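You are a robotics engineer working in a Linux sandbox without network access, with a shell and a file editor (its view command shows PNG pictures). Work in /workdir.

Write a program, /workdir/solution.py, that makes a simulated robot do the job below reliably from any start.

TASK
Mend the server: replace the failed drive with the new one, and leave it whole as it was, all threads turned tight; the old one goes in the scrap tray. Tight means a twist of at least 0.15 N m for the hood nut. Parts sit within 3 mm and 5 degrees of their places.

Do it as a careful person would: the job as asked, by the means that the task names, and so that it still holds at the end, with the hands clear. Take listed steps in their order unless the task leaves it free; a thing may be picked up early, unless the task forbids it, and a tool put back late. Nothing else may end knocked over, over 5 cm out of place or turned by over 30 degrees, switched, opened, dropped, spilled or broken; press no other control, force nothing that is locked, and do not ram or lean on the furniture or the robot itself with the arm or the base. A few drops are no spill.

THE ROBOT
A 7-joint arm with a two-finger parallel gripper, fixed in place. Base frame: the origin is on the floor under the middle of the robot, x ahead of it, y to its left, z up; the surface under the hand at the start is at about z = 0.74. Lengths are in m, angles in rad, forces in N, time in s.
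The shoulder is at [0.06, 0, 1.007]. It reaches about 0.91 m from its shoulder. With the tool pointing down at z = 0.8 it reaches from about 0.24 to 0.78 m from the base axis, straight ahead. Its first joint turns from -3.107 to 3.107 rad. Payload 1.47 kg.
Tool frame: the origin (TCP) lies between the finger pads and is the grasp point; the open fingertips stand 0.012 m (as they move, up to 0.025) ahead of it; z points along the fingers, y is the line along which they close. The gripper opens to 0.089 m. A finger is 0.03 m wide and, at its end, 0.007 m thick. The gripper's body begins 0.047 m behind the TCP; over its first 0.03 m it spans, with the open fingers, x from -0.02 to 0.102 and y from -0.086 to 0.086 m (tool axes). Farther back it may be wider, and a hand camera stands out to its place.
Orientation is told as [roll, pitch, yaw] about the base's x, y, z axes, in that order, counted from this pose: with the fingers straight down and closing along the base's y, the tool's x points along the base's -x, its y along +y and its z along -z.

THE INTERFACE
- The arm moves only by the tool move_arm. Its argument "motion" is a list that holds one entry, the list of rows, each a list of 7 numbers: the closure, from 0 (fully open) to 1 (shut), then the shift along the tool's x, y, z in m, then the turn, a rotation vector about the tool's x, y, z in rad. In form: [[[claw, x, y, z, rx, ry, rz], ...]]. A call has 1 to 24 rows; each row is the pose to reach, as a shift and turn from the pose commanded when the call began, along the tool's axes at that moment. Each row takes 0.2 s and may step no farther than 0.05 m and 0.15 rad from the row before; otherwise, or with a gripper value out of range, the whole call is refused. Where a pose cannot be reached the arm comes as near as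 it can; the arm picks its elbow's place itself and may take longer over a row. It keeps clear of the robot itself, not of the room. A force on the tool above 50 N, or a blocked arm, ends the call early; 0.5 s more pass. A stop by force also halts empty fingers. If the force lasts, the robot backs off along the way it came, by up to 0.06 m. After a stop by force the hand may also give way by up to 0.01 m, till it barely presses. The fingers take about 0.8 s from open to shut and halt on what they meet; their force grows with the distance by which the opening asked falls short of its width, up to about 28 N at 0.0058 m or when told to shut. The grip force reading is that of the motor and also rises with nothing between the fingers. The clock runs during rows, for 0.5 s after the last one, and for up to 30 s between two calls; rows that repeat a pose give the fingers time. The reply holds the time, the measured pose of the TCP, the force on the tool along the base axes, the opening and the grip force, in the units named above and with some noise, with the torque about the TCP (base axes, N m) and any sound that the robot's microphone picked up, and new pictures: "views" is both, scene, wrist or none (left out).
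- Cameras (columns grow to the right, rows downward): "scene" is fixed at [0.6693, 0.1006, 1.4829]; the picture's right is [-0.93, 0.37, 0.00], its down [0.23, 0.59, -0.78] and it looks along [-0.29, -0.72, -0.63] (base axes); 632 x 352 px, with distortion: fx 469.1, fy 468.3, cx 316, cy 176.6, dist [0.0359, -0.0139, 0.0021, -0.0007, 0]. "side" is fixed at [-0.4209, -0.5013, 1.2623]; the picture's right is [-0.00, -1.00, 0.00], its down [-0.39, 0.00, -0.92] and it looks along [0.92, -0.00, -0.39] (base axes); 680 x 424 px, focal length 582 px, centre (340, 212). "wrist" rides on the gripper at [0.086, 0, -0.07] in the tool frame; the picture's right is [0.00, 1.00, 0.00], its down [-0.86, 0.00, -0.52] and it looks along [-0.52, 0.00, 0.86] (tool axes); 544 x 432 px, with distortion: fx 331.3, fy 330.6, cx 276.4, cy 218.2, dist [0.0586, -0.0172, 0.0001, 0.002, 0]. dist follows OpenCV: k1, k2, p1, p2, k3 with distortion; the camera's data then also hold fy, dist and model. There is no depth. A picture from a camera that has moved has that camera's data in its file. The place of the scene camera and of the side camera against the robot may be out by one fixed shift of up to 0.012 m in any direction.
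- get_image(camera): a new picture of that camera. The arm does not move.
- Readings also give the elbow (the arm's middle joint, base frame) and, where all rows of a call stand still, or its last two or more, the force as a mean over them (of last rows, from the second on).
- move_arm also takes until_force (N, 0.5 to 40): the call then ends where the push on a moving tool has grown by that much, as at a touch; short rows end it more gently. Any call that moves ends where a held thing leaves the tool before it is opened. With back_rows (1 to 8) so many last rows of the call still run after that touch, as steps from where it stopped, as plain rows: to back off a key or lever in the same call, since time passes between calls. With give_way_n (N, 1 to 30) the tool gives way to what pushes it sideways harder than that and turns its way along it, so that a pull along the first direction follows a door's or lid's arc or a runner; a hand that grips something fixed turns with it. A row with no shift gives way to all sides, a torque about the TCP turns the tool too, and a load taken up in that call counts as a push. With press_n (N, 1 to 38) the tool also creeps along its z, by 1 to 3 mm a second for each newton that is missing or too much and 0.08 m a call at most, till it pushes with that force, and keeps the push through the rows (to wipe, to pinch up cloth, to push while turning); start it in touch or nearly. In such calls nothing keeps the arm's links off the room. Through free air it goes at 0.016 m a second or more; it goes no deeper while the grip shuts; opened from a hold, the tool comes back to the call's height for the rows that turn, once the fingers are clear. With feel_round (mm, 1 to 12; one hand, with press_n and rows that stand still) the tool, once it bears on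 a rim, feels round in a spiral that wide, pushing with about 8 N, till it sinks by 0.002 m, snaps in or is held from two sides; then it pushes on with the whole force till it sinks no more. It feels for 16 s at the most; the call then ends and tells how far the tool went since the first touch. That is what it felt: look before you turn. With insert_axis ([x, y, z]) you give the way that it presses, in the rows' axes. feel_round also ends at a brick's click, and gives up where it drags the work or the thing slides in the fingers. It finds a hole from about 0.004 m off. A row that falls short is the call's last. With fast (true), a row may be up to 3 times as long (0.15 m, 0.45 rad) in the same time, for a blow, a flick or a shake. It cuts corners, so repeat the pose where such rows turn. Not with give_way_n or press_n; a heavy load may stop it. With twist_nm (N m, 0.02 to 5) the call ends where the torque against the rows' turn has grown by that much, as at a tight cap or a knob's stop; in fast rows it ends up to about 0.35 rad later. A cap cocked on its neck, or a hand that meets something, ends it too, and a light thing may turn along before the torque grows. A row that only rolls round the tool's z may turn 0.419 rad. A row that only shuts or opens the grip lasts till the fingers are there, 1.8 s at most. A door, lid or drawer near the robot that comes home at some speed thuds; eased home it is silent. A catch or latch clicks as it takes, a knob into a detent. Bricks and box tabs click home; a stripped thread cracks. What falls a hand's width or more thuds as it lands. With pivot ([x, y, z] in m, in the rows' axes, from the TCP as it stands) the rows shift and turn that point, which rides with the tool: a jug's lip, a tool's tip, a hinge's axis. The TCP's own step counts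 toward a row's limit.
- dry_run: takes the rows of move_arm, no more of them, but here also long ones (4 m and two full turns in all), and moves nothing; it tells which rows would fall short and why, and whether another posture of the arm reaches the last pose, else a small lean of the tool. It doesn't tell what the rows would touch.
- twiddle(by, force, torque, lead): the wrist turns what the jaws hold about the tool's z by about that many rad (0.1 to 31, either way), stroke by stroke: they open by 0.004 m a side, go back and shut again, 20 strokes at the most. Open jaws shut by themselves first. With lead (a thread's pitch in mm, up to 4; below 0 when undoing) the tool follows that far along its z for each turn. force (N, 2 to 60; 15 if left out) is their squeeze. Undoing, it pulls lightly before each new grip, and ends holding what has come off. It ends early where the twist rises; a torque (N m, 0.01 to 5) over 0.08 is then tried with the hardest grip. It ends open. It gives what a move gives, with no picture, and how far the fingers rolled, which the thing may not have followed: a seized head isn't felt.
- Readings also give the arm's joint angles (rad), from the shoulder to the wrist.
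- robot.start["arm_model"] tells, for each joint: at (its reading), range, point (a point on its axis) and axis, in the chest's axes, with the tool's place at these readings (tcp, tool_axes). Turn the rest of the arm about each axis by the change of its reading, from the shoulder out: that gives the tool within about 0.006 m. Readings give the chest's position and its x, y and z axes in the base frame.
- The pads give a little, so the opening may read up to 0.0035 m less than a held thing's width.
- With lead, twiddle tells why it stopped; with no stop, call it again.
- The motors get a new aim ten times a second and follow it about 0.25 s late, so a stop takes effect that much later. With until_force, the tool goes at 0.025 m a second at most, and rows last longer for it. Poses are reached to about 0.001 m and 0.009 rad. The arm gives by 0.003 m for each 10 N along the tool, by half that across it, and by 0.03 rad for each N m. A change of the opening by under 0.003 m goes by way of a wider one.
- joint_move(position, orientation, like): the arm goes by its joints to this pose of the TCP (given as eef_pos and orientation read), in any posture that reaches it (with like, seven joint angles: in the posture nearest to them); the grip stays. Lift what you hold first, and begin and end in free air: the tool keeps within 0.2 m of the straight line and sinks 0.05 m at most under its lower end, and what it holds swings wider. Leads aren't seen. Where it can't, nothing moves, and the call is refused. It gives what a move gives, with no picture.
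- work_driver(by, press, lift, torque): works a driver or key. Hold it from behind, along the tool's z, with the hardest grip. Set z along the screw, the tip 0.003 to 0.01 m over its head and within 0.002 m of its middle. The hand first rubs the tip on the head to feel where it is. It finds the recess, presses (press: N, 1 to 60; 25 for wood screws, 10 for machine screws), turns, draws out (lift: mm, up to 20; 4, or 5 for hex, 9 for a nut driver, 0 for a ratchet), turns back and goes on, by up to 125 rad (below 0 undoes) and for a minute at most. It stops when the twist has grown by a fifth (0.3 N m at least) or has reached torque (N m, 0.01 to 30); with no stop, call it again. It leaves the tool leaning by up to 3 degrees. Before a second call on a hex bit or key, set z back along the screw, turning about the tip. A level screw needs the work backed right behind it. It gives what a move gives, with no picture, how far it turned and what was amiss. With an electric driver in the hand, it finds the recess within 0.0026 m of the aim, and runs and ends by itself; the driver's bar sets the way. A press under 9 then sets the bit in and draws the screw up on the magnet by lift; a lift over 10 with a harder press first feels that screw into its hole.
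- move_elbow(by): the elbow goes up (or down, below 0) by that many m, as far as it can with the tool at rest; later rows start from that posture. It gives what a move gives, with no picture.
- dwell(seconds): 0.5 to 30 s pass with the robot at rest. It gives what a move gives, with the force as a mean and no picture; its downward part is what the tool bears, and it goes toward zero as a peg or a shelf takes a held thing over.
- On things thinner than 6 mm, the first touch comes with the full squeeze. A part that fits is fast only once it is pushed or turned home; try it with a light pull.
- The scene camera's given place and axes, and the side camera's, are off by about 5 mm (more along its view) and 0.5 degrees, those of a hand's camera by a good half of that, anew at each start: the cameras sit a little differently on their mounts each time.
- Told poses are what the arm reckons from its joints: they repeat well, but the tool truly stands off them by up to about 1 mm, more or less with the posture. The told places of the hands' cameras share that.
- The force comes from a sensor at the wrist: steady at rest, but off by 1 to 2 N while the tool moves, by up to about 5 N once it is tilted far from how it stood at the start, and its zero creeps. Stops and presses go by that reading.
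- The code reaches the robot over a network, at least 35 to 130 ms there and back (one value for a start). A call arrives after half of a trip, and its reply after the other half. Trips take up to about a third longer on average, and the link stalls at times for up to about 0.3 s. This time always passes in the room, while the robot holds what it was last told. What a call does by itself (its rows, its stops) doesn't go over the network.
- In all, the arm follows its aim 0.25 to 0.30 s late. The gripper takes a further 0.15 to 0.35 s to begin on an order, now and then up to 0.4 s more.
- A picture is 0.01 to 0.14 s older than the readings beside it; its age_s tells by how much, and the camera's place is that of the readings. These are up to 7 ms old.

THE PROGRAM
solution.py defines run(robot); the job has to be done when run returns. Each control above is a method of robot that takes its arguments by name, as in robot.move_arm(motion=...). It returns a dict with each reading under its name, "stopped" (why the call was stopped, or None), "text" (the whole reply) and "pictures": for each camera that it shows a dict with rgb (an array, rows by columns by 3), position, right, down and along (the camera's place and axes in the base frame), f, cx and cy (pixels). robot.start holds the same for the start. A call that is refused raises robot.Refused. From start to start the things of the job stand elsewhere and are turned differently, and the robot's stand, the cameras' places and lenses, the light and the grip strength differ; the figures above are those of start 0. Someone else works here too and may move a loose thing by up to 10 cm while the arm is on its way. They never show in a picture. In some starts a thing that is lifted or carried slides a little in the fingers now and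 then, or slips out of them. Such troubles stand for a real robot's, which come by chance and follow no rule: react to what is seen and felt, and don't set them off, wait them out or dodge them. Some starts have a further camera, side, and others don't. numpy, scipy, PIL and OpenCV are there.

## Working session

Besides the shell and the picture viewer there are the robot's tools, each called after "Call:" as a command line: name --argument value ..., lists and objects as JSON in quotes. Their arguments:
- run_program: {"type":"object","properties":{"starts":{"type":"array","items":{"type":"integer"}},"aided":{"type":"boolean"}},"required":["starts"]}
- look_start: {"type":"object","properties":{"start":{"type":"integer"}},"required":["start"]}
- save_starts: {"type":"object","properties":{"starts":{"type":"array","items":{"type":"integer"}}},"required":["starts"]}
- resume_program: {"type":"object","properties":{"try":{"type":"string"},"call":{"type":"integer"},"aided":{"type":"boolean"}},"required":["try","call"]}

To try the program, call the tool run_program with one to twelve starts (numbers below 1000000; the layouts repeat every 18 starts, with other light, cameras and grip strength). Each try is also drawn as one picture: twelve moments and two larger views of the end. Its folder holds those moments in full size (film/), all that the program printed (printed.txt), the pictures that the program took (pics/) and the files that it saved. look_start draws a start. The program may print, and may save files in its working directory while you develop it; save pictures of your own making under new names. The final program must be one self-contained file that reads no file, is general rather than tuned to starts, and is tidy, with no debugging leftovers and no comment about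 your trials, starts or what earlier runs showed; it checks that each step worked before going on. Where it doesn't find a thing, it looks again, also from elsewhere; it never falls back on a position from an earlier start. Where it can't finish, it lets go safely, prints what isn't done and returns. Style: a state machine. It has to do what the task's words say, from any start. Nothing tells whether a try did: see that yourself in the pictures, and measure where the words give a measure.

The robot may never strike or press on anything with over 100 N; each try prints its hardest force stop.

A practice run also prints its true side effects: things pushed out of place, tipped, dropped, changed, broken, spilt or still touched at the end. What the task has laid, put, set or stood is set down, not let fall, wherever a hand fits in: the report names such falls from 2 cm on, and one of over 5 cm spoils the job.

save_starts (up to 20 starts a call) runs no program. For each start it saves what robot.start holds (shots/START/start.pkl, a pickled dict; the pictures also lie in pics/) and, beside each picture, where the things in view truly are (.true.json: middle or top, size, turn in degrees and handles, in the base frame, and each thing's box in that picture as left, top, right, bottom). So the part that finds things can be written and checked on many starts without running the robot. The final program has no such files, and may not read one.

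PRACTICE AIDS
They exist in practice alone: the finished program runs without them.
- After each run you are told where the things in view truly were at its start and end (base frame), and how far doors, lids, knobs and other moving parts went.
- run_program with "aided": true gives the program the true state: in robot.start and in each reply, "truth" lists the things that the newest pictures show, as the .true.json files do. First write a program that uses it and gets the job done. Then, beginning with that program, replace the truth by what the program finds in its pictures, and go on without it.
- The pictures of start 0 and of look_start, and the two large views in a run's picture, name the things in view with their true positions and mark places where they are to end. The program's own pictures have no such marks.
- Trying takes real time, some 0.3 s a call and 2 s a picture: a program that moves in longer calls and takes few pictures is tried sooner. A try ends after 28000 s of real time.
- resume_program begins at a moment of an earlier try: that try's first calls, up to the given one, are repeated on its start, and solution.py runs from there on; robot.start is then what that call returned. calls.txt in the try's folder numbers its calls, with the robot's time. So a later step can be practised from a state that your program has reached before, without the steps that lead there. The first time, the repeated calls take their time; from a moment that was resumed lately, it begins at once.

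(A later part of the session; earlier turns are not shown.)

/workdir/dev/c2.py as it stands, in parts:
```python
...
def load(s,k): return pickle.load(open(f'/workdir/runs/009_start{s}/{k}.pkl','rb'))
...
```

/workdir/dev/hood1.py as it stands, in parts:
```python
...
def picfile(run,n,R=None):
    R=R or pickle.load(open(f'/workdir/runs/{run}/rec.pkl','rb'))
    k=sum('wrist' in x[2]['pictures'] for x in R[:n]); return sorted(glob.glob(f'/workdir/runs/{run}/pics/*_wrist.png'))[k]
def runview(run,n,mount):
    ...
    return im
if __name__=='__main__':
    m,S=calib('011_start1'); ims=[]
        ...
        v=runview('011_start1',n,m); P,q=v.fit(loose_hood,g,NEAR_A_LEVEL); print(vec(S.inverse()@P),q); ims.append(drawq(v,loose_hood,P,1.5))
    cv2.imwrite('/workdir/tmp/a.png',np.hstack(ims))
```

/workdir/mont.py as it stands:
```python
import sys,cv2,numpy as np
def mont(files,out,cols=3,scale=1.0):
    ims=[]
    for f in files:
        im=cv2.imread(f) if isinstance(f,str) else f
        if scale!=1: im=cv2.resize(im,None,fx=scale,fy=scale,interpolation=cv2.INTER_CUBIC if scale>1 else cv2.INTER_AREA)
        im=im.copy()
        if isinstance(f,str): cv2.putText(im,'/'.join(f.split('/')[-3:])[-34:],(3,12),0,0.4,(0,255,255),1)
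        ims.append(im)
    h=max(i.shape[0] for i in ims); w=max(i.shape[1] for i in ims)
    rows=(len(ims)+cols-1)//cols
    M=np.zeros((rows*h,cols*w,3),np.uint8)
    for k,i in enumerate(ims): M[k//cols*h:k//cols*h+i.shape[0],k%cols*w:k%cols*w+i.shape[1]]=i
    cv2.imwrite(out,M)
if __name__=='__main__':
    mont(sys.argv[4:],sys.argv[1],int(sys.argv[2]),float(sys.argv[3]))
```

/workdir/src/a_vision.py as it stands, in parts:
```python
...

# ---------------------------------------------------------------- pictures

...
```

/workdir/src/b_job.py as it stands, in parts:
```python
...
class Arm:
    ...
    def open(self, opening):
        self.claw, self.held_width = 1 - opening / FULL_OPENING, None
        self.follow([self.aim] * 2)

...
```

```bash
cd /workdir; cat > lg.sh <<'E'
#!/bin/sh
# lg.sh run from to : compact log lines between call numbers
awk -v a=$2 -v b=$3 '/^[0-9]+ /{n=$1} n>=a && n<=b' runs/$1/log.txt | sed -e "s/{'until_force': \([0-9]*\)}/uf\1/; s/PIC None/PIC/; s/, /,/g; s/stopped in row/stop/" | cut -c1-${4:-190}
E
chmod +x lg.sh; ./lg.sh 013_start100 22 40; echo; ./lg.sh 013_start101 22 33; echo; ./lg.sh 013_start104 180 204
```

```text
22 move 2  175.9 [0.4343,-0.4473,0.9212] [0.002,0.005,-1.138] F [0.2,-0.3,-0.3] w 0.0381 J [-0.9,0.4,0.1,-2.9] 
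23 twid 0 {'by': -31,'lead': -1,'force': 20} 221.2 [0.4346,-0.4479,0.9278] [-0.007,-0.002,-1.311] F [0.3,-0.4,-0.2] w 0.0252 J [-0.9,0.4,0.1,-2.7] fingers rolled: -9.25; strokes: 4; stopped:
24 move 2  222.3 [0.4345,-0.4478,0.9276] [-0.007,-0.002,-1.311] F [0.26,-0.33,-0.14] w 0.0252 J [-0.9,0.4,0.1,-2.7] 
25 move 4  223.7 [0.4342,-0.4476,0.9546] [-0.007,-0.002,-1.311] F [0.2,-0.2,-0.2] w 0.0252 J [-0.9,0.4,0.1,-2.7] 
== park_nut
26 move 23  228.9 [0.4604,-0.1233,1.0109] [0.002,0.45,2.361] F [0.0,-0.1,0.2] w 0.0252 J [-0.9,-0.6,0.6,0.4] 
27 PIC
28 move 5  230.6 [0.5145,-0.1756,0.9543] [-0.004,-0.002,2.358] F [-0.2,0.0,-0.3] w 0.0252 J [-1.0,0.1,0.7,0.5] 
29 move 5  232.2 [0.5146,-0.1752,0.8242] [-0.002,-0.002,2.358] F [0.1,-0.1,-0.4] w 0.0252 J [-1.0,0.3,0.6,0.6] 
30 PIC
   see nut NONE other 0.95 
!! SETBACK park_nut the nut doesn't show in the hand
== park_nut
31 move 8  234.6 [0.5148,-0.1754,0.9548] [-0.002,-0.002,2.358] F [0.2,-0.5,-0.4] w 0.0252 J [-1.0,0.1,0.7,0.5] 
32 move 5  236.2 [0.4608,-0.1222,1.0115] [0.004,0.449,2.358] F [-0.4,-0.5,0.1] w 0.0252 J [-0.9,-0.6,0.7,0.4] 
33 PIC
34 move 5  237.9 [0.515,-0.1751,0.954] [-0.002,-0.002,2.36] F [0.3,0.1,0.1] w 0.0 J [-1.1,0.1,0.7,0.5] heard: thud,thud
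!! SETBACK park_nut nothing of the right width is in the fingers
== unscrew_nut
35 move 2  239.5 [0.515,-0.175,0.9542] [-0.002,-0.002,2.36] F [-0.06,-0.28,0.08] w 0.0415 J [-1.1,0.1,0.7,0.5] 
36 move 2  240.5 [0.5151,-0.1758,0.9553] [0.005,0.005,2.36] F [0.1,-0.1,-0.1] w 0.0415 J [-1.1,0.1,0.7,0.5] 
37 move 5  242.1 [0.5151,-0.1762,0.8444] [0.0,0.002,2.356] F [0.1,-0.1,0.4] w 0.0415 J [-1.1,0.3,0.7,0.6] 
38 PIC
   see nut NONE other 0.13 
!! SETBACK unscrew_nut the nut isn't where it should be
== unscrew_nut
39 move 7  244.3 [0.5145,-0.1753,0.9552] [0.0,0.004,2.356] F [0.0,-0.3,0.1] w 0.0415 J [-1.1,0.1,0.7,0.5] 
40 move 2  245.3 [0.5146,-0.1752,0.9549] [0.0,0.002,2.356] F [0.12,-0.13,0.09] w 0.0415 J [-1.1,0.1,0.7,0.5] 

22 move 2  177.7 [0.4695,-0.4835,0.9237] [0.0,-0.003,-1.136] F [-0.1,-0.4,0.0] w 0.0381 J [-1.0,0.6,0.2,-2.8] 
23 twid 0 {'by': -31,'lead': -1,'force': 20} 224.0 [0.4703,-0.4847,0.9311] [0.005,-0.009,-1.131] F [0.2,-0.4,-0.4] w 0.0253 J [-1.0,0.6,0.2,-2.8] fingers rolled: -9.425; strokes: 4; stopped:
24 move 2  225.1 [0.4703,-0.4846,0.9309] [0.005,-0.007,-1.131] F [0.32,-0.34,-0.23] w 0.0253 J [-1.0,0.6,0.2,-2.8] 
25 move 4  226.5 [0.47,-0.4844,0.9555] [0.005,-0.007,-1.129] F [0.2,-0.4,-0.5] w 0.0253 J [-1.0,0.6,0.2,-2.8] 
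== park_nut
26 move 24  232.0 [0.4981,-0.1577,1.0114] [0.006,0.452,2.36] F [-0.4,0.5,-0.8] w 0.0253 J [-0.9,-0.4,0.6,0.5] 
27 PIC
28 move 5  233.7 [0.5519,-0.2114,0.9562] [-0.005,0.002,2.356] F [0.6,-0.7,0.2] w 0.0253 J [-0.9,0.3,0.6,0.5] 
29 move 5  235.3 [0.5516,-0.2107,0.826] [0.002,0.0,2.355] F [0.4,-0.4,-0.2] w 0.0253 J [-0.9,0.4,0.5,0.6] 
30 PIC
   see nut 0.94 [-190.0,-135.7,-75.1,-0.0,-0.2,-0.0] other 0.07 tool [0.3,0.0,10.3]
31 move 9 uf4 237.9 [0.5519,-0.2112,0.7892] [0.002,0.0,2.355] F [0.0,-0.3,0.1] w 0.0253 J [-0.8,0.5,0.5,0.6] 
32 move 11 uf4 240.2 [0.5517,-0.2114,0.7769] [0.002,0.0,2.355] F [0.5,-0.6,0.1] w 0.0253 J [-0.8,0.5,0.5,0.6] stop 9: FORCE
33 move 4 uf4 241.4 [0.5517,-0.2114,0.7769] [0.002,0.0,2.355] F [0.0,-0.4,0.6] w 0.0253 J [-0.8,0.5,0.5,0.6] stop 3: FORCE

180 move 2 uf4 476.0 [0.36,-0.4479,0.9317] [0.002,0.004,2.353] F [0.3,0.2,0.3] w 0.0252 J [-1.3,0.3,0.4,-0.1] 
181 move 9 uf4 477.7 [0.3603,-0.4477,0.9277] [0.002,0.004,2.353] F [0.0,0.6,-0.1] w 0.0252 J [-1.3,0.3,0.4,-0.1] stop 5: FORCE
182 move 7 uf4 479.3 [0.3605,-0.447,0.9228] [0.007,0.007,2.353] F [0.1,0.7,0.7] w 0.0252 J [-1.3,0.3,0.4,-0.1] stop 5: FORCE
183 move 4 uf4 480.4 [0.3605,-0.447,0.9228] [0.007,0.007,2.353] F [0.0,0.3,0.7] w 0.0252 J [-1.3,0.3,0.4,-0.1] stop 2: FORCE
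184 PIC
   see nut NONE other 0.54 
!! SETBACK start_nut the nut doesn't show in the hand
== start_nut
185 move 3  482.0 [0.3604,-0.4478,0.9558] [0.009,0.008,2.353] F [-0.4,0.1,0.2] w 0.0252 J [-1.3,0.2,0.4,-0.1] 
186 move 2  483.1 [0.3631,-0.4497,0.989] [-0.001,0.0,2.353] F [-0.2,0.0,0.4] w 0.0252 J [-1.3,0.2,0.4,-0.1] 
187 PIC
   see nut 0.72 [60.3,-1.2,89.8,-0.1,0.4,3.8] other 0.13 tool [-1.5,-0.2,9.1]
188 PIC
   see stud 0.80 [62.8,-0.9,12.8,0.0,0.0,-0.0] other 0.60 tool [-1.3,2.4,86.1]
189 move 11 uf4 486.3 [0.3616,-0.4517,0.9396] [0.005,0.003,2.353] F [-0.3,0.2,0.1] w 0.0252 J [-1.3,0.3,0.3,-0.1] 
190 move 2 uf4 487.4 [0.3615,-0.452,0.9345] [0.005,0.003,2.353] F [0.1,0.0,0.0] w 0.0252 J [-1.3,0.3,0.3,-0.1] 
191 move 2 uf4 488.6 [0.3613,-0.4521,0.9324] [0.005,0.003,2.353] F [-0.2,-0.1,0.3] w 0.0252 J [-1.3,0.3,0.3,-0.1] 
192 move 9 uf4 490.1 [0.3616,-0.4523,0.9301] [0.005,0.003,2.353] F [0.0,0.1,0.8] w 0.0252 J [-1.3,0.3,0.3,-0.1] stop 4: FORCE
193 move 8 uf4 491.4 [0.3615,-0.4523,0.9301] [0.005,0.002,2.353] F [-0.1,0.0,0.6] w 0.0252 J [-1.3,0.3,0.3,-0.1] stop 3: FORCE
194 PIC
   see nut 0.78 [63.4,-0.4,30.7,0.1,0.0,3.8] other 0.12 tool [-1.5,-0.2,9.3]
195 move 3 {'press_n': 10,'feel_round': 3} 495.5 [0.3627,-0.4538,0.9246] [0.004,0.0,2.351] F [-0.37,0.48,6.74] w 0.0252 J [-1.3,0.3,0.3,-0.1] the tool went since the first touch: [0.001,-0.0
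196 PIC
   see nut NONE other 0.61 
!! SETBACK start_nut the nut doesn't show in the hand
== start_nut
197 move 3  496.9 [0.3625,-0.4537,0.9549] [0.004,0.0,2.351] F [0.5,0.0,0.0] w 0.0252 J [-1.3,0.3,0.3,-0.1] 
198 move 2  498.0 [0.3633,-0.45,0.9891] [-0.004,0.003,2.36] F [0.2,0.0,0.1] w 0.0252 J [-1.3,0.2,0.3,-0.1] 
199 PIC
   see nut 0.69 [60.4,-0.6,90.1,0.1,0.5,4.2] other 0.12 tool [-1.3,-0.2,8.9]
200 PIC
   see stud 0.89 [62.8,-1.1,12.8,0.0,0.0,0.0] other 0.50 tool [-2.1,2.6,86.2]
201 move 11 uf4 501.3 [0.3617,-0.4513,0.9395] [0.004,0.007,2.36] F [0.3,-0.2,0.1] w 0.0252 J [-1.3,0.3,0.3,-0.1] 
202 move 2 uf4 502.4 [0.3613,-0.4513,0.9345] [0.004,0.007,2.36] F [0.1,0.0,0.1] w 0.0252 J [-1.3,0.3,0.3,-0.1] 
203 move 2 uf4 503.5 [0.3616,-0.4509,0.9321] [0.004,0.007,2.36] F [-0.1,-0.3,0.0] w 0.0252 J [-1.3,0.3,0.3,-0.1] 
204 move 9 uf4 504.8 [0.3614,-0.451,0.9298] [0.004,0.007,2.36] F [0.3,-0.4,0.6] w 0.0252 J [-1.2,0.3,0.3,-0.1] stop 3: FORCE
```

```bash
cd /workdir && cat > pic.py <<'E'
"""python pic.py cols scale run:call run:call ... -> tmp/a.png (wrist pictures by log call number)"""
import sys,pickle,glob,cv2,numpy as np
def picfile(run,n):
    R=pickle.load(open(f'/workdir/runs/{run}/rec.pkl','rb'))
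    k=sum('wrist' in x[2]['pictures'] for x in R[:n]); return sorted(glob.glob(f'/workdir/runs/{run}/pics/*_wrist.png'))[k]
def grid_(ims,cols,out='/workdir/tmp/a.png'):
    while len(ims)%cols: ims.append(0*ims[0])
    cv2.imwrite(out,np.vstack([np.hstack(ims[i:i+cols]) for i in range(0,len(ims),cols)]))
if __name__=='__main__':
    cols,sc=int(sys.argv[1]),float(sys.argv[2]); ims=[]
    for a in sys.argv[3:]:
        run,n=a.split(':'); run=run.replace('s','_start') if 'start' not in run else run
        im=cv2.imread(picfile(run,int(n))); im=(255*(im/255.)**0.75).astype(np.uint8)
        im=cv2.resize(im,None,fx=sc,fy=sc,interpolation=cv2.INTER_AREA if sc<1 else cv2.INTER_CUBIC); cv2.putText(im,a,(4,16),0,0.5,(0,255,255),1); ims.append(im)
    grid_(ims,cols)
E
grep -n -B1 "see nut NONE" runs/013_start10[15]/log.txt | head -8 | cut -c1-100; python pic.py 3 0.9 013s100:30 013s101:34 013s104:184 013s104:187 013s104:194 013s104:196
```

```text
runs/013_start101/log.txt-49-34 PIC None
runs/013_start101/log.txt:50:   see nut NONE other 0.95 
--
runs/013_start101/log.txt-58-40 PIC None
runs/013_start101/log.txt:59:   see nut NONE other 0.98 
--
runs/013_start101/log.txt-67-46 PIC None
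runs/013_start101/log.txt:68:   see nut NONE other 0.96 
```

View /workdir/tmp/a.png

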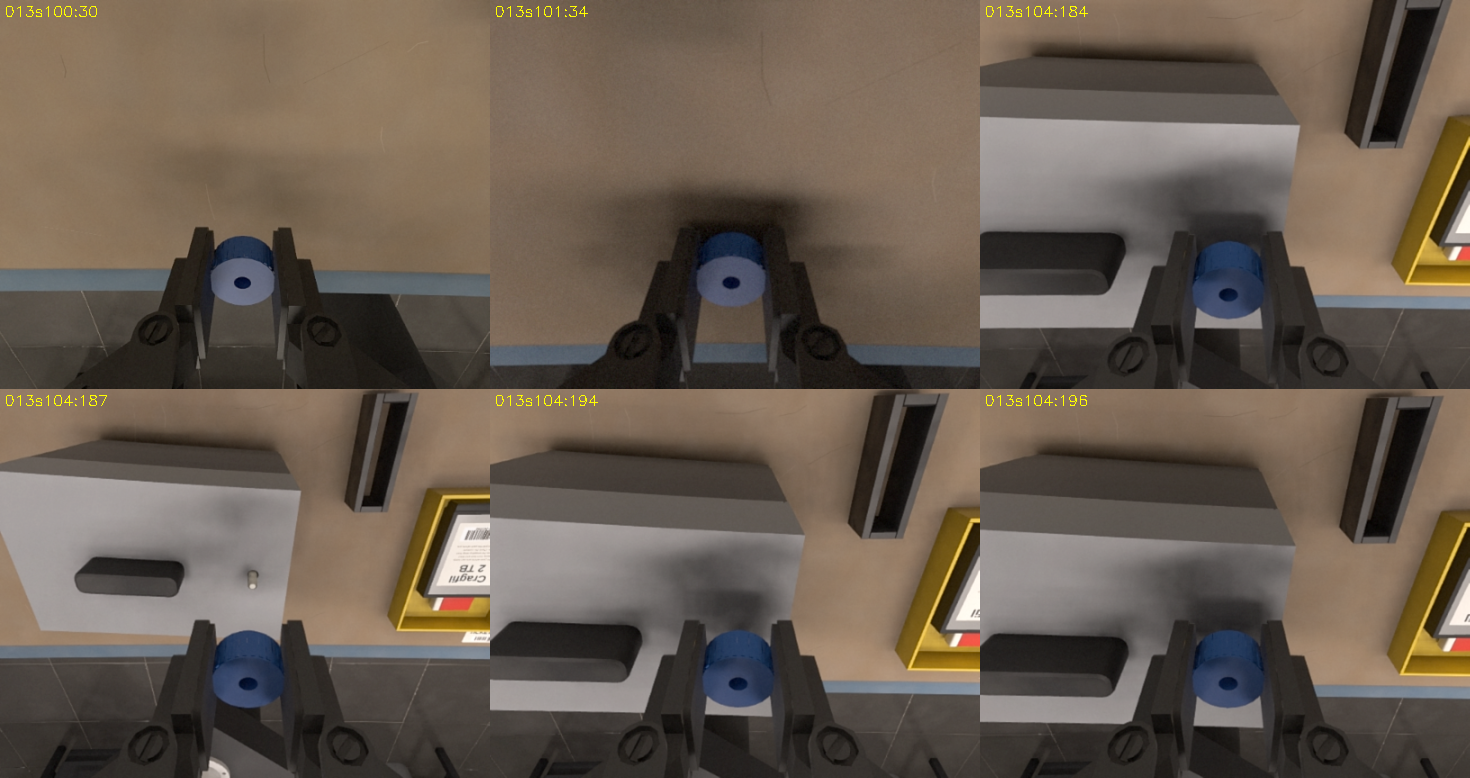

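```bash
cd /workdir; grep -E "^==|see|mount|SETB" runs/013_start104/log.txt | sed 's/, /,/g' | cut -c1-130 | head -62; ./lg.sh 013_start104 160 179 150
```

```text
== find_server
   see server 0.84 [398.2,-391.6,885.0,-0.0,0.0,-135.7] other 0.83 
   see server 0.94 [400.2,-401.9,890.1,0.0,-0.0,-134.9] other 0.92 
   see server 1.00 [407.5,-409.6,901.4,0.0,-0.0,-135.1] other 1.00 
== calibrate
   see server 1.00 [-0.1,-0.5,-0.2,0.0,-0.0,0.1] other 1.00 
   see server 0.96 [-7.6,-3.2,-2.7,0.1,0.2,0.0] other 0.96 
   see server 1.00 [-0.3,2.4,-3.7,0.1,0.1,0.1] other 1.00 
   see server 1.00 [5.0,-4.6,-3.3,0.1,-0.2,0.2] other 1.00 
   mount [-0.1,-0.7,9.6,-0.6,-0.2,-0.1] server [405.7,-406.1,890.1,0.0,0.0,-135.0] miss 0.09
== unscrew_nut
   see nut 0.90 [60.1,0.0,18.0,0.0,0.0,0.0] other 0.21 
   see nut 0.89 [60.5,-0.4,18.0,0.0,0.0,3.8] other 0.20 
== park_nut
   see nut 0.99 [-190.1,-135.0,-74.5,0.2,0.3,0.3] other 0.03 tool [0.5,-0.0,10.0]
   see nut 0.99 [-189.8,-134.9,-123.4,0.1,0.3,-0.2] other 0.17 tool [0.9,0.0,9.7]
   see nut 0.94 [-189.7,-134.9,-124.0,0.0,0.0,-0.0] other 0.17 
== lift_hood
   see hood 1.00 [0.1,0.0,0.6,0.0,0.0,-0.0] other 0.94 
   see hood 0.77 [-0.1,-0.0,0.6,0.0,0.1,-0.1] other 0.66 
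== park_hood
   see hood 0.78 [-218.7,-21.2,-50.2,0.1,0.2,0.1] other 0.00 tool [5.4,0.2,27.3]
   see hood 0.95 [-220.5,-19.9,-99.3,0.0,0.2,0.2] other 0.00 tool [4.9,0.1,27.4]
   see hood 1.00 [-221.0,-19.3,-98.9,0.0,0.0,0.2] other 0.62 
== pull_old_drive
   see scrap tray 1.00 [290.3,-70.1,-114.0,0.0,0.0,0.1] other 0.15 
   see open server 0.90 [-0.0,0.3,0.0,0.0,0.0,0.1] other 0.14 
== scrap_old_drive
   see failed drive 1.00 [-10.8,0.3,91.0,-89.9,-0.1,89.9] other 0.74 tool [40.8,0.1,68.1]
   see failed drive 1.00 [290.1,-55.5,-59.2,-11.5,0.2,0.1] other 0.96 tool [40.9,0.1,68.3]
   see failed drive 1.00 [290.3,-57.6,-121.0,0.0,0.0,0.2] other 0.73 
== fetch_new_drive
   see new drive 0.95 [169.7,39.5,-18.0,0.0,0.0,0.6] other 0.62 
   see new drive 1.00 [170.3,39.3,-18.0,0.0,0.0,0.1] other 0.69 
   see new drive 0.97 [170.2,39.4,-18.0,0.0,0.0,-0.3] other 0.58 
== insert_new_drive
   see new drive 0.92 [134.7,-79.9,158.9,-0.1,0.0,0.0] other 0.76 tool [4.5,0.1,12.2]
   see open server 0.89 [0.2,-0.1,0.0,0.0,0.0,-0.0] other 0.23 tool [4.9,2.0,137.4]
== press_new_drive
   see open server 0.87 [0.2,0.1,0.0,0.0,0.0,0.0] other 0.11 
== fetch_hood
   see hood 1.00 [-221.5,-19.4,-98.9,0.0,0.0,0.2] other 0.71 
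   see hood 1.00 [-221.7,-19.3,-99.4,-0.0,0.0,0.2] other 0.36 
   see hood 0.96 [-221.5,-19.6,-99.0,0.0,0.1,0.2] other 0.63 
== fit_hood
   see hood 0.85 [1.8,-0.0,61.5,0.2,0.3,0.0] other 0.00 tool [6.5,0.4,26.3]
   see hood 0.87 [1.6,-0.6,2.5,-0.0,-0.1,0.0] other 0.00 tool [6.9,0.5,26.2]
   see hood 0.99 [-0.5,0.0,0.5,0.0,0.1,-0.1] other 0.28 
== fetch_nut
   see nut 1.00 [-189.9,-135.3,-124.0,0.0,0.0,-0.1] other 0.22 
   see nut 0.95 [-190.0,-135.2,-124.0,0.0,0.0,-0.1] other 0.14 
   see nut 0.91 [-189.9,-135.7,-124.0,0.0,0.0,4.3] other 0.09 
== start_nut
   see nut 0.65 [60.1,-1.1,90.2,-0.1,0.4,4.1] other 0.19 tool [-1.1,-0.3,8.3]
   see stud 1.00 [59.9,-0.4,12.8,0.0,0.0,0.0] other 0.62 tool [-0.4,-0.3,85.7]
   see nut NONE other 0.60 
!! SETBACK start_nut the nut doesn't show in the hand
== start_nut
   see nut 0.67 [60.5,-1.5,90.2,0.2,0.2,3.8] other 0.08 tool [-1.3,-0.2,8.8]
   see stud 1.00 [60.9,-4.7,12.8,0.0,0.0,0.0] other 0.75 tool [-5.0,0.1,86.2]
   see nut NONE other 0.54 
!! SETBACK start_nut the nut doesn't show in the hand
160 move 2 uf4 449.8 [0.4443,-0.1771,0.775] [0.004,0.003,2.361] F [0.0,-0.1,0.4] w 0.0416 J [-1.1,0.3,0.6,0.6] 
161 PIC
   see nut 0.91 [-189.9,-135.7,-124.0,0.0,0.0,4.3] other 0.09 
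162 move 2  451.7 [0.4443,-0.177,0.7749] [0.003,0.003,2.356] F [-0.04,0.02,0.3] w 0.0252 J [-1.1,0.3,0.6,0.6] 
163 move 14  455.2 [0.4449,-0.1768,0.9556] [0.003,0.003,2.354] F [0.1,0.3,0.0] w 0.0252 J [-1.1,-0.2,0.7,0.3] 
== start_nut
164 move 10  457.9 [0.363,-0.4494,0.9886] [-0.002,-0.002,2.358] F [0.1,-0.3,0.0] w 0.0252 J [-1.4,0.3,0.4,-0.1] 
165 PIC
   see nut 0.65 [60.1,-1.1,90.2,-0.1,0.4,4.1] other 0.19 tool [-1.1,-0.3,8.3]
166 PIC
   see stud 1.00 [59.9,-0.4,12.8,0.0,0.0,0.0] other 0.62 tool [-0.4,-0.3,85.7]
167 move 11 uf4 461.1 [0.3643,-0.4493,0.9392] [0.005,0.002,2.36] F [0.0,-0.1,0.2] w 0.0252 J [-1.3,0.3,0.4,-0.1] 
168 move 2 uf4 462.2 [0.3643,-0.4495,0.9343] [0.005,0.002,2.36] F [0.0,0.0,0.3] w 0.0252 J [-1.3,0.3,0.4,-0.1] 
169 move 2 uf4 463.3 [0.3632,-0.4493,0.9311] [0.005,0.002,2.358] F [-0.1,0.0,0.2] w 0.0252 J [-1.3,0.3,0.4,-0.1] 
170 move 9 uf4 464.9 [0.364,-0.4494,0.927] [0.003,0.002,2.36] F [-0.6,2.1,0.4] w 0.0252 J [-1.3,0.3,0.4,-0.1] stop 5: FORCE
171 move 7 uf4 466.4 [0.3639,-0.449,0.9226] [0.002,-0.004,2.36] F [-0.4,3.1,1.3] w 0.0252 J [-1.3,0.3,0.4,-0.1] stop 5: FORCE
172 move 5 uf4 467.6 [0.3638,-0.449,0.9226] [0.0,0.0,2.361] F [-0.3,3.3,1.0] w 0.0252 J [-1.3,0.3,0.4,-0.1] stop 3: FORCE
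173 PIC
   see nut NONE other 0.60 
!! SETBACK start_nut the nut doesn't show in the hand
== start_nut
174 move 3  469.3 [0.3636,-0.4501,0.9553] [0.009,0.007,2.353] F [0.1,0.2,0.0] w 0.0252 J [-1.3,0.3,0.4,-0.1] 
175 move 2  470.4 [0.3626,-0.4495,0.9891] [0.004,0.006,2.353] F [0.2,-0.2,0.2] w 0.0252 J [-1.3,0.2,0.4,-0.1] 
176 PIC
   see nut 0.67 [60.5,-1.5,90.2,0.2,0.2,3.8] other 0.08 tool [-1.3,-0.2,8.8]
177 PIC
   see stud 1.00 [60.9,-4.7,12.8,0.0,0.0,0.0] other 0.75 tool [-5.0,0.1,86.2]
178 move 11 uf4 473.9 [0.36,-0.4478,0.939] [0.002,0.004,2.353] F [0.3,-0.2,-0.1] w 0.0252 J [-1.3,0.3,0.4,-0.1] 
179 move 2 uf4 474.9 [0.3598,-0.4479,0.9351] [0.002,0.004,2.353] F [-0.1,0.1,0.4] w 0.0252 J [-1.3,0.3,0.4,-0.1] 
```

```bash
cd /workdir && ./lg.sh 013_start102 45 60 170; echo; ./lg.sh 013_start103 46 52 170;  echo ...; ./lg.sh 013_start103 76 96 170
```

```text
45 move 2 uf4 256.1 [0.4091,-0.4741,0.92] [0.004,0.002,0.787] F [-0.2,0.4,-0.1] w 0.0312 J [-1.2,0.5,0.4,1.5] 
46 move 2 uf4 257.1 [0.408,-0.4741,0.9168] [0.005,0.002,0.787] F [0.3,0.5,0.0] w 0.0312 J [-1.2,0.5,0.4,1.5] 
47 PIC
   see hood 0.87 [0.2,0.3,-0.0,-0.0,-0.1,0.0] other 0.62 
48 move 2  258.8 [0.4082,-0.4743,0.9168] [0.004,0.002,0.792] F [0.39,-0.21,-0.01] w 0.0141 J [-1.2,0.5,0.4,1.5] 
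49 move 9  261.3 [0.4083,-0.4735,0.9935] [-0.002,0.001,0.792] F [0.1,0.3,0.0] w 0.0 J [-1.2,0.4,0.4,1.5] 
!! SETBACK lift_hood nothing of the right width is in the fingers
== lift_hood
50 move 15  262.1 [0.4088,-0.4731,0.9935] [-0.002,0.002,0.794] F [0.4,0.5,0.1] w 0.0 J [-1.2,0.4,0.3,1.5] stop 1: the held thing left the tool; the commanded pose is now 
!! SETBACK lift_hood the arm was stopped on its way
== lift_hood
51 move 15  265.7 [0.493,-0.2532,1.0111] [0.0,0.45,2.356] F [0.0,0.2,0.0] w 0.0 J [-1.0,-0.2,0.5,0.3] 
52 PIC
53 move 2  267.5 [0.493,-0.2533,1.0111] [-0.002,0.45,2.356] F [-0.09,0.22,-0.08] w 0.0308 J [-1.0,-0.2,0.5,0.3] 
54 move 15  271.1 [0.4081,-0.4746,0.9876] [0.0,0.001,0.786] F [0.2,0.3,0.0] w 0.0308 J [-1.2,0.4,0.4,1.5] 
55 PIC
   see hood NONE other 0.72 
!! SETBACK lift_hood the hood isn't where it should be
== lift_hood
56 move 15  275.1 [0.4928,-0.253,1.0106] [-0.002,0.454,2.356] F [0.1,0.6,-0.1] w 0.0308 J [-1.0,-0.2,0.5,0.3] 
57 PIC
58 move 2  276.4 [0.4928,-0.2531,1.0106] [-0.002,0.452,2.356] F [0.06,0.22,-0.14] w 0.0308 J [-1.0,-0.2,0.5,0.3] 
59 move 15  280.1 [0.4083,-0.4739,0.9864] [0.003,0.004,0.791] F [-0.1,0.3,0.4] w 0.0308 J [-1.2,0.4,0.4,1.5] 
60 PIC
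   see hood NONE other 0.84 
!! SETBACK lift_hood the hood isn't where it should be
== lift_hood

46 move 2 uf4 258.7 [0.4794,-0.4025,0.918] [0.004,0.0,0.786] F [-0.2,-0.2,-0.2] w 0.0313 J [-1.1,0.5,0.4,1.7] 
47 PIC
   see hood 0.88 [0.2,-0.2,-0.6,-0.0,0.1,0.0] other 0.64 
48 move 2  260.5 [0.4792,-0.4026,0.917] [0.002,0.0,0.786] F [-0.21,-0.22,0.08] w 0.0141 J [-1.1,0.5,0.4,1.7] 
49 move 9  262.8 [0.4799,-0.4019,0.9883] [0.002,0.0,0.786] F [-0.1,-0.2,0.4] w 0.0 J [-1.1,0.4,0.4,1.7] stop 9: the held thing left the tool; the commanded pose is now th
!! SETBACK lift_hood nothing of the right width is in the fingers
== lift_hood
50 move 15  266.4 [0.5654,-0.1825,1.012] [0.0,0.454,2.358] F [-0.3,-0.5,0.0] w 0.0 J [-0.9,-0.1,0.6,0.7] 
51 PIC
52 move 2  268.1 [0.5653,-0.1826,1.012] [0.0,0.454,2.358] F [-0.1,-0.38,-0.24] w 0.0309 J [-0.9,-0.1,0.6,0.7] 
...
76 move 2  305.2 [0.4412,-0.3673,1.0192] [0.007,0.349,2.361] F [-0.19,-0.23,-0.25] w 0.0544 J [-1.2,-0.1,0.4,-0.0] 
77 move 18  309.4 [0.4833,-0.3981,0.9555] [0.002,-0.527,-2.356] F [0.1,-0.1,-0.1] w 0.0544 J [-0.9,0.5,0.4,-1.1] 
78 move 2  310.5 [0.4833,-0.3982,0.9557] [0.002,-0.527,-2.358] F [0.0,-0.3,-0.1] w 0.0544 J [-0.9,0.5,0.4,-1.1] 
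79 move 12 uf4 313.5 [0.4837,-0.3985,0.9032] [0.002,-0.527,-2.358] F [0.2,-0.1,-0.2] w 0.0544 J [-0.9,0.6,0.4,-1.0] 
80 move 3 uf4 314.7 [0.4837,-0.3984,0.8979] [0.002,-0.527,-2.358] F [0.0,0.0,-0.4] w 0.0544 J [-0.9,0.6,0.4,-1.0] 
81 move 2 uf4 316.0 [0.4838,-0.3987,0.8951] [0.002,-0.527,-2.358] F [-0.3,0.1,0.0] w 0.0544 J [-0.9,0.6,0.4,-1.0] 
82 move 2  318.1 [0.484,-0.3981,0.8952] [-0.003,-0.518,-2.354] F [0.42,1.57,-0.08] w 0.0399 J [-0.9,0.6,0.4,-1.0] heard: pop
83 move 7  320.1 [0.4838,-0.3983,0.9045] [-0.003,-0.517,-2.354] F [0.2,0.9,-2.6] w 0.0399 J [-0.9,0.6,0.4,-1.0] 
84 move 17  324.2 [0.4835,-0.3987,1.0607] [-0.003,-0.518,-2.352] F [0.1,-0.2,-2.5] w 0.0399 J [-0.9,0.5,0.4,-1.2] 
== scrap_old_drive
85 PIC
   see failed drive 1.00 [-9.8,-0.2,85.8,-89.7,0.3,90.1] other 0.71 tool [41.6,-0.3,73.2]
86 move 22  329.3 [0.174,-0.5148,1.0651] [0.002,0.836,2.361] F [-0.1,-0.1,-2.5] w 0.0399 J [-1.6,-0.2,0.1,-1.4] 
87 move 8  331.5 [0.1741,-0.5154,0.8505] [0.003,0.836,2.363] F [-0.3,-0.3,-2.1] w 0.0399 J [-1.5,0.2,0.0,-2.3] 
88 PIC
   see failed drive NONE other 0.47 
!! SETBACK scrap_old_drive the failed drive doesn't show in the hand
== scrap_old_drive
89 PIC
   see failed drive NONE other 0.44 
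!! SETBACK scrap_old_drive the failed drive doesn't show in the hand
== scrap_old_drive
90 PIC
   see failed drive NONE other 0.45 
!! SETBACK scrap_old_drive the failed drive doesn't show in the hand
== scrap_old_drive
91 PIC
   see failed drive NONE other 0.43 
!! SETBACK scrap_old_drive the failed drive doesn't show in the hand
== scrap_old_drive
92 PIC
   see failed drive NONE other 0.46 
!! SETBACK scrap_old_drive the failed drive doesn't show in the hand
== withdraw
93 move 9  334.7 [0.174,-0.5143,0.9994] [0.002,0.836,2.363] F [-0.3,-0.7,-2.4] w 0.0399 J [-1.5,-0.1,0.0,-1.6] 
94 move 22  339.7 [0.4838,-0.3991,0.9995] [0.009,-0.525,-2.361] F [-1.1,-1.2,-1.6] w 0.0399 J [-0.9,0.5,0.4,-1.1] 
95 move 24 uf4 343.0 [0.4831,-0.3984,0.9514] [0.007,-0.519,-2.362] F [-0.2,0.2,-2.0] w 0.0399 J [-0.9,0.5,0.4,-1.1] stop 14: FORCE
96 move 24 uf4 344.6 [0.4833,-0.3987,0.9484] [0.005,-0.53,-2.361] F [-0.4,-0.4,-1.4] w 0.0399 J [-0.9,0.5,0.4,-1.1] stop 5: FORCE
```

```bash
cd /workdir && python pic.py 3 0.9 013s102:55 013s102:60 013s103:54 013s103:85 013s103:88 013s106:$(grep -B1 "see failed" runs/013_start106/log.txt | grep PIC | sed -n 2p | cut -d' ' -f1) 2>&1 | tail -3; ./lg.sh 013_start103 53 56 150 | grep -E "PIC|see"; grep -c "left the tool" runs/013*/log.txt | tr '\n' ' '; for s in 100 101 102 103 104 105 106 107 108 109 110 111; do echo $s $(grep "tool \[" runs/013_start$s/log.txt | grep -v "stud\|open" | sed 's/.*see \([a-z]*\).*tool/\1/; s/, /,/g'| head -12); done
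```

```text
54 PIC
   see hood 1.00 [0.5,-0.0,-0.3,-0.0,0.1,-0.2] other 0.88 
runs/013_start100/log.txt:0 runs/013_start101/log.txt:0 runs/013_start102/log.txt:1 runs/013_start103/log.txt:1 runs/013_start104/log.txt:0 runs/013_start105/log.txt:0 runs/013_start106/log.txt:0 runs/013_start107/log.txt:0 runs/013_start108/log.txt:0 runs/013_start109/log.txt:0 runs/013_start110/log.txt:0 runs/013_start111/log.txt:0 100
101 nut [0.3,0.0,10.3] nut [0.3,0.0,10.3]
102 nut [0.0,-0.0,10.1] nut [0.2,0.0,10.0]
103 nut [0.2,0.0,9.4] nut [0.8,0.0,8.9] hood [4.8,0.0,27.1] hood [4.6,0.0,27.2] failed [41.6,-0.3,73.2]
104 nut [0.5,-0.0,10.0] nut [0.9,0.0,9.7] hood [5.4,0.2,27.3] hood [4.9,0.1,27.4] failed [40.8,0.1,68.1] failed [40.9,0.1,68.3] new [4.5,0.1,12.2] hood [6.5,0.4,26.3] hood [6.9,0.5,26.2] nut [-1.1,-0.3,8.3] nut [-1.3,-0.2,8.8] nut [-1.5,-0.2,9.1]
105
106 nut [0.1,0.0,9.2] nut [0.4,0.0,9.0] hood [4.4,0.1,33.1] hood [4.2,0.2,33.3] failed [40.0,-0.1,68.5] failed [40.2,-0.2,68.5] new [3.6,-0.1,13.2] hood [3.9,0.1,27.1] hood [4.5,0.2,27.0] nut [-0.3,0.2,9.0] nut [-0.3,0.2,9.2] nut [-0.1,0.2,8.8]
107 nut [-0.3,0.0,11.2] nut [-0.1,0.0,11.0] hood [3.9,0.1,27.8] hood [3.9,0.0,27.8] failed [40.6,0.1,67.9] failed [40.6,0.1,68.0] new [3.8,0.1,12.5] hood [3.5,0.1,26.8] hood [3.5,0.1,26.8] nut [-0.2,0.0,8.8] nut [-0.0,0.0,9.0]
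108 nut [-0.1,-0.0,10.4] nut [0.3,-0.0,10.2] hood [3.8,0.1,27.1] hood [3.8,0.1,27.2] failed [40.7,-0.0,68.3] failed [40.8,-0.1,68.5] new [4.7,-0.1,13.0] hood [3.9,0.2,27.7] hood [3.9,0.2,27.6] nut [-0.4,-0.4,8.9] nut [-0.4,-0.4,9.0]
109 nut [0.5,0.0,11.0] nut [0.8,-0.0,10.8] hood [3.9,0.1,27.7] hood [3.9,0.1,27.7] failed [39.6,0.1,68.4] failed [39.6,0.1,68.5] new [5.0,0.0,12.8] hood [3.9,0.1,27.5] hood [3.9,0.1,27.6] nut [-0.3,0.2,8.5] nut [-0.1,0.2,8.5]
110 nut [-0.1,-0.0,8.1] nut [0.2,-0.0,8.8] hood [3.9,0.0,27.2] hood [3.9,0.1,27.2] failed [40.3,0.2,68.8] failed [38.0,0.2,70.7] new [-0.3,-0.1,24.3] hood [4.4,0.0,26.9] hood [4.4,0.0,26.9] nut [-0.7,0.1,5.6] nut [-0.5,0.1,5.6]
111 nut [-0.2,0.0,10.0] nut [-0.1,0.0,9.9] hood [4.1,0.0,27.3] hood [4.2,0.0,27.3] failed [40.1,0.0,69.6] failed [40.1,0.0,69.8] new [3.1,-0.0,13.3] hood [4.1,-0.1,26.9] hood [4.0,0.0,26.8] nut [-0.6,0.4,8.2] nut [-0.5,0.4,8.3]
```

View /workdir/tmp/a.png

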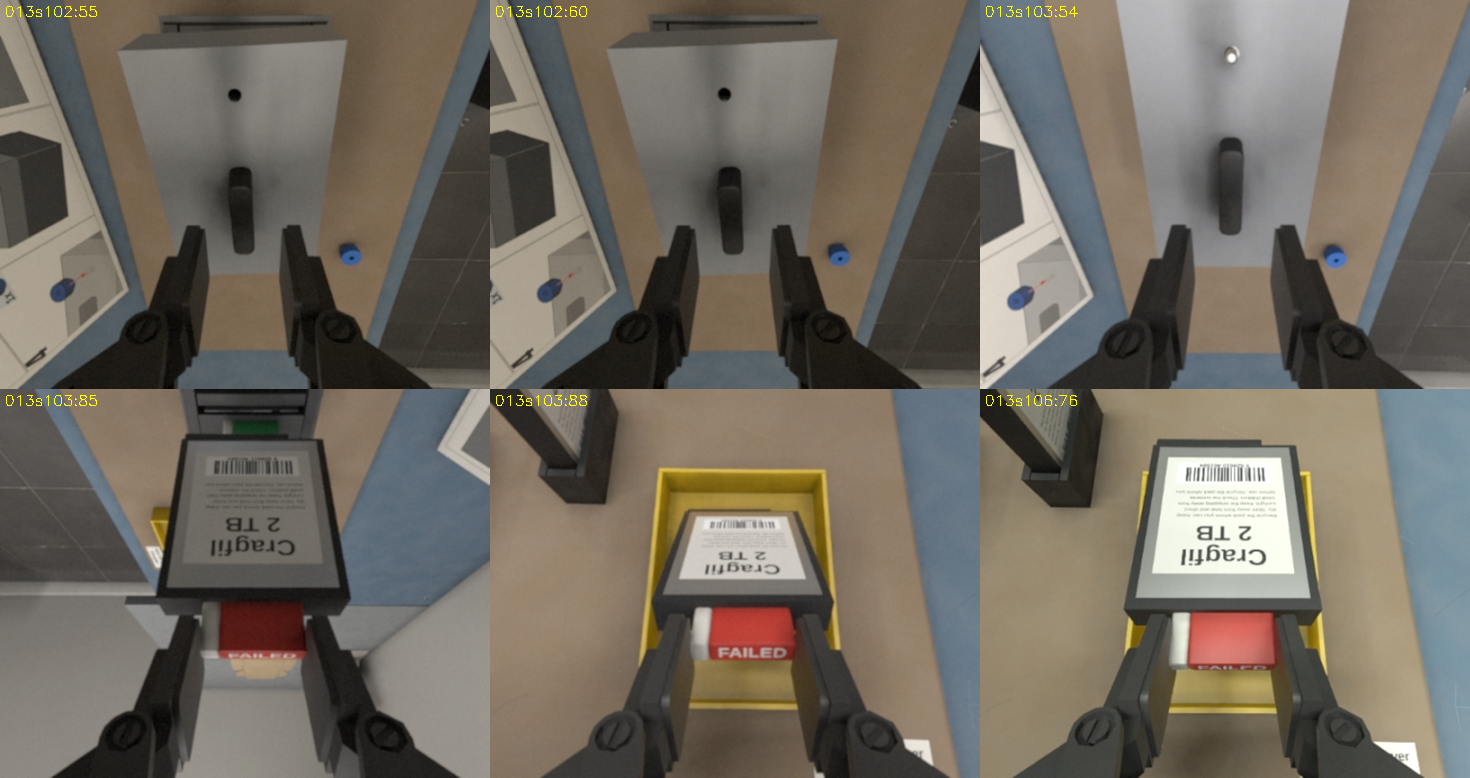

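```bash
cd /workdir && ls runs/009_start0 | tr '\n' ' ' | cut -c1-300; echo; grep -il "left the tool\|thud" runs/0*/printed.txt runs/0*/log.txt runs/0*/calls.txt 2>/dev/null; for f in runs/009*/log.txt runs/009*/printed.txt; do grep -H -i "left the tool\|thud" $f | head -2 | cut -c1-220; done; ./lg.sh 011_start7 25 29 220; ./lg.sh 013_start103 94 101 200
```

```text
calls.txt d0.pkl d0.png d1.pkl d1.png d2.pkl d2.png d3.pkl d3.png d4.pkl d4.png film film.png g0.pkl g0.png g1.pkl g1.png g2.pkl g2.png g3.pkl g3.png h0.pkl h0.png h1.pkl h1.png h2.pkl h2.png h3.pkl h3.png lost_s.pkl lost_s.png lost_w.pkl lost_w.png n0.pkl n0.png n1.pkl n1.png n2.pkl n2.png n3.pkl n

runs/003_start4/printed.txt
runs/009_start0/printed.txt
runs/009_start11/printed.txt
runs/009_start7/printed.txt
runs/011_start7/log.txt
runs/013_start100/log.txt
runs/013_start102/log.txt
runs/013_start103/log.txt
runs/009_start0/printed.txt: 294.4 [0.4009, -0.4691, 1.0354] [0.005, 0.352, 2.36] F [-0.3, -0.5, -1.0] M [0.02, -0.07, 0.04] w 0.0 23.1 heard: pop; stopped in row 5: the held thing left the tool; the commanded pose is no
runs/009_start11/printed.txt:tw 371.0 [0.4703, -0.4824, 0.9282] [0.0, -0.003, 2.185] F [0.16, -0.39, 1.21] M [0.05, 0.07, 0.0] w 0.0 22.9 heard: thud, thud; fingers rolled: 3.316; strokes: 2; stopped: the grip shut on no
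runs/009_start7/printed.txt: 315.5 [0.59, -0.1928, 0.9863] [-0.002, 0.0, 0.785] F [0.2, 0.2, 0.2] M [-0.02, 0.04, 0.01] w 0.0 23.0 stopped in row 5: the held thing left the tool; the commanded pose is now the measured on
25 move 2  222.5 [0.3992,-0.4128,0.9295] [-0.005,-0.003,-1.295] F [-0.2,0.34,-0.19] w 0.0253 J7 -2.744 
26 move 4  224.0 [0.3993,-0.4128,0.955] [-0.005,-0.003,-1.295] F [-0.1,0.2,-0.1] w 0.0253 J7 -2.742 
== park_nut
27 move 21  227.6 [0.4165,-0.2154,0.9897] [0.0,0.276,-2.878] F [0.6,0.5,0.1] w 0.0 J7 -1.045 heard: thud; stop 15: the held thing left the tool; the commanded pose is now the measured one
!! SETBACK park_nut nothing of the right width is in the fingers
== unscrew_nut
28 move 2  229.2 [0.4155,-0.2163,0.989] [-0.002,0.274,-2.88] F [-0.15,0.29,-0.04] w 0.0416 J7 -1.045 
29 move 11  232.0 [0.3989,-0.4143,0.9867] [-0.002,-0.003,2.353] F [-0.5,0.4,0.1] w 0.0416 J7 -0.11 
94 move 22  339.7 [0.4838,-0.3991,0.9995] [0.009,-0.525,-2.361] F [-1.1,-1.2,-1.6] w 0.0399 J [-0.9,0.5,0.4,-1.1] 
95 move 24 uf4 343.0 [0.4831,-0.3984,0.9514] [0.007,-0.519,-2.362] F [-0.2,0.2,-2.0] w 0.0399 J [-0.9,0.5,0.4,-1.1] stop 14: FORCE
96 move 24 uf4 344.6 [0.4833,-0.3987,0.9484] [0.005,-0.53,-2.361] F [-0.4,-0.4,-1.4] w 0.0399 J [-0.9,0.5,0.4,-1.1] stop 5: FORCE
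97 move 24 uf4 345.8 [0.484,-0.3985,0.9475] [0.007,-0.536,-2.365] F [0.0,-0.8,-1.1] w 0.0399 J [-0.8,0.5,0.4,-1.1] stop 3: FORCE
98 move 24 uf4 347.1 [0.4838,-0.3979,0.946] [0.0,-0.532,-2.354] F [0.2,-0.3,-2.5] w 0.0399 J [-0.8,0.5,0.4,-1.1] stop 3: FORCE
99 move 24 uf4 348.4 [0.4839,-0.3981,0.9455] [0.0,-0.532,-2.358] F [-0.2,-0.6,-2.0] w 0.0399 J [-0.8,0.5,0.4,-1.1] stop 4: FORCE
100 move 2  349.8 [0.4834,-0.3984,0.9459] [0.003,-0.527,-2.358] F [0.02,-0.23,-0.59] w 0.0544 J [-0.9,0.5,0.4,-1.1] 
101 move 4  351.2 [0.4828,-0.3991,1.0414] [0.005,-0.525,-2.358] F [-0.2,-0.4,0.0] w 0.0544 J [-0.8,0.5,0.4,-1.2] grep: runs/009*/log.txt: No such file or directory
```

```bash
cd /workdir && for s in 0 7; do grep -B5 -A2 "left the tool" runs/009_start$s/printed.txt | cut -c1-150; echo; done; python mont.py tmp/a.png 3 0.9 runs/009_start0/lost_w.png runs/009_start0/lost_s.png runs/009_start7/lost_s.png 2>&1 | tail -1; ls runs/009_start0/film | tail -4
```

```text
 283.8 [0.3077, -0.6192, 0.9124] [0.002, 0.351, 2.36] F [0.1, 0.3, -0.5] M [-0.07, 0.01, 0.0] w 0.0262 0.1 
 285.9 [0.3073, -0.6193, 0.8828] [0.002, 0.351, 2.36] F [0.1, -0.4, -0.8] M [0.01, -0.01, 0.03] w 0.0262 0.0 
grip new 287.7 [0.3075, -0.6192, 0.8829] [0.0, 0.351, 2.36] F [0.12, -0.03, -0.74] M [-0.05, -0.03, 0.01] w 0.0101 28.1 
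lift 290.6 [0.3077, -0.6193, 0.9282] [0.002, 0.351, 2.36] F [0.4, -0.3, -3.0] M [0.01, 0.04, 0.01] w 0.0101 27.8 
out 292.3 [0.279, -0.5907, 1.033] [0.002, 0.351, 2.36] F [-0.07, 0.69, -2.75] M [-0.08, 0.01, -0.01] w 0.0101 27.7 
 294.4 [0.4009, -0.4691, 1.0354] [0.005, 0.352, 2.36] F [-0.3, -0.5, -1.0] M [0.02, -0.07, 0.04] w 0.0 23.1 heard: pop; stopped in row 5: the held thi
LOST new
{'drives': [{'name': 'drive', 'centre': [0.448, -0.434, 0.822], 'size': [0.017, 0.076, 0.124], 'yaw': -135.0, 'tilt': 0, 'foot_top_z': [0.76, 0.884]},

 307.3 [0.5906, -0.1938, 0.979] [0.003, 0.003, 0.782] F [-0.1, 0.2, 0.2] M [-0.02, -0.01, 0.01] w 0.0356 0.1 
 308.9 [0.589, -0.1927, 0.8956] [0.003, 0.002, 0.785] F [0.4, 0.3, 0.3] M [-0.04, 0.06, 0.01] w 0.0356 0.1 
 310.1 [0.5894, -0.1942, 0.8361] [0.003, 0.004, 0.785] F [0.2, 0.0, 0.6] M [-0.02, 0.03, 0.0] w 0.0356 0.1 
 311.7 [0.5893, -0.1934, 0.8163] [0.003, 0.004, 0.785] F [0.0, 0.6, 0.3] M [-0.09, 0.01, 0.02] w 0.0356 0.0 
grip hood 313.6 [0.5892, -0.1933, 0.8162] [0.003, 0.002, 0.785] F [-0.12, 0.53, 0.44] M [0.01, -0.01, 0.01] w 0.0141 28.1 
 315.5 [0.59, -0.1928, 0.9863] [-0.002, 0.0, 0.785] F [0.2, 0.2, 0.2] M [-0.02, 0.04, 0.01] w 0.0 23.0 stopped in row 5: the held thing left the tool;
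   CH k2 server hood [0.589, -0.195, 0.779] -135.0 0
LOST hood

08_261s.png
09_276s.png
10_296s.png
11_296s.png
```

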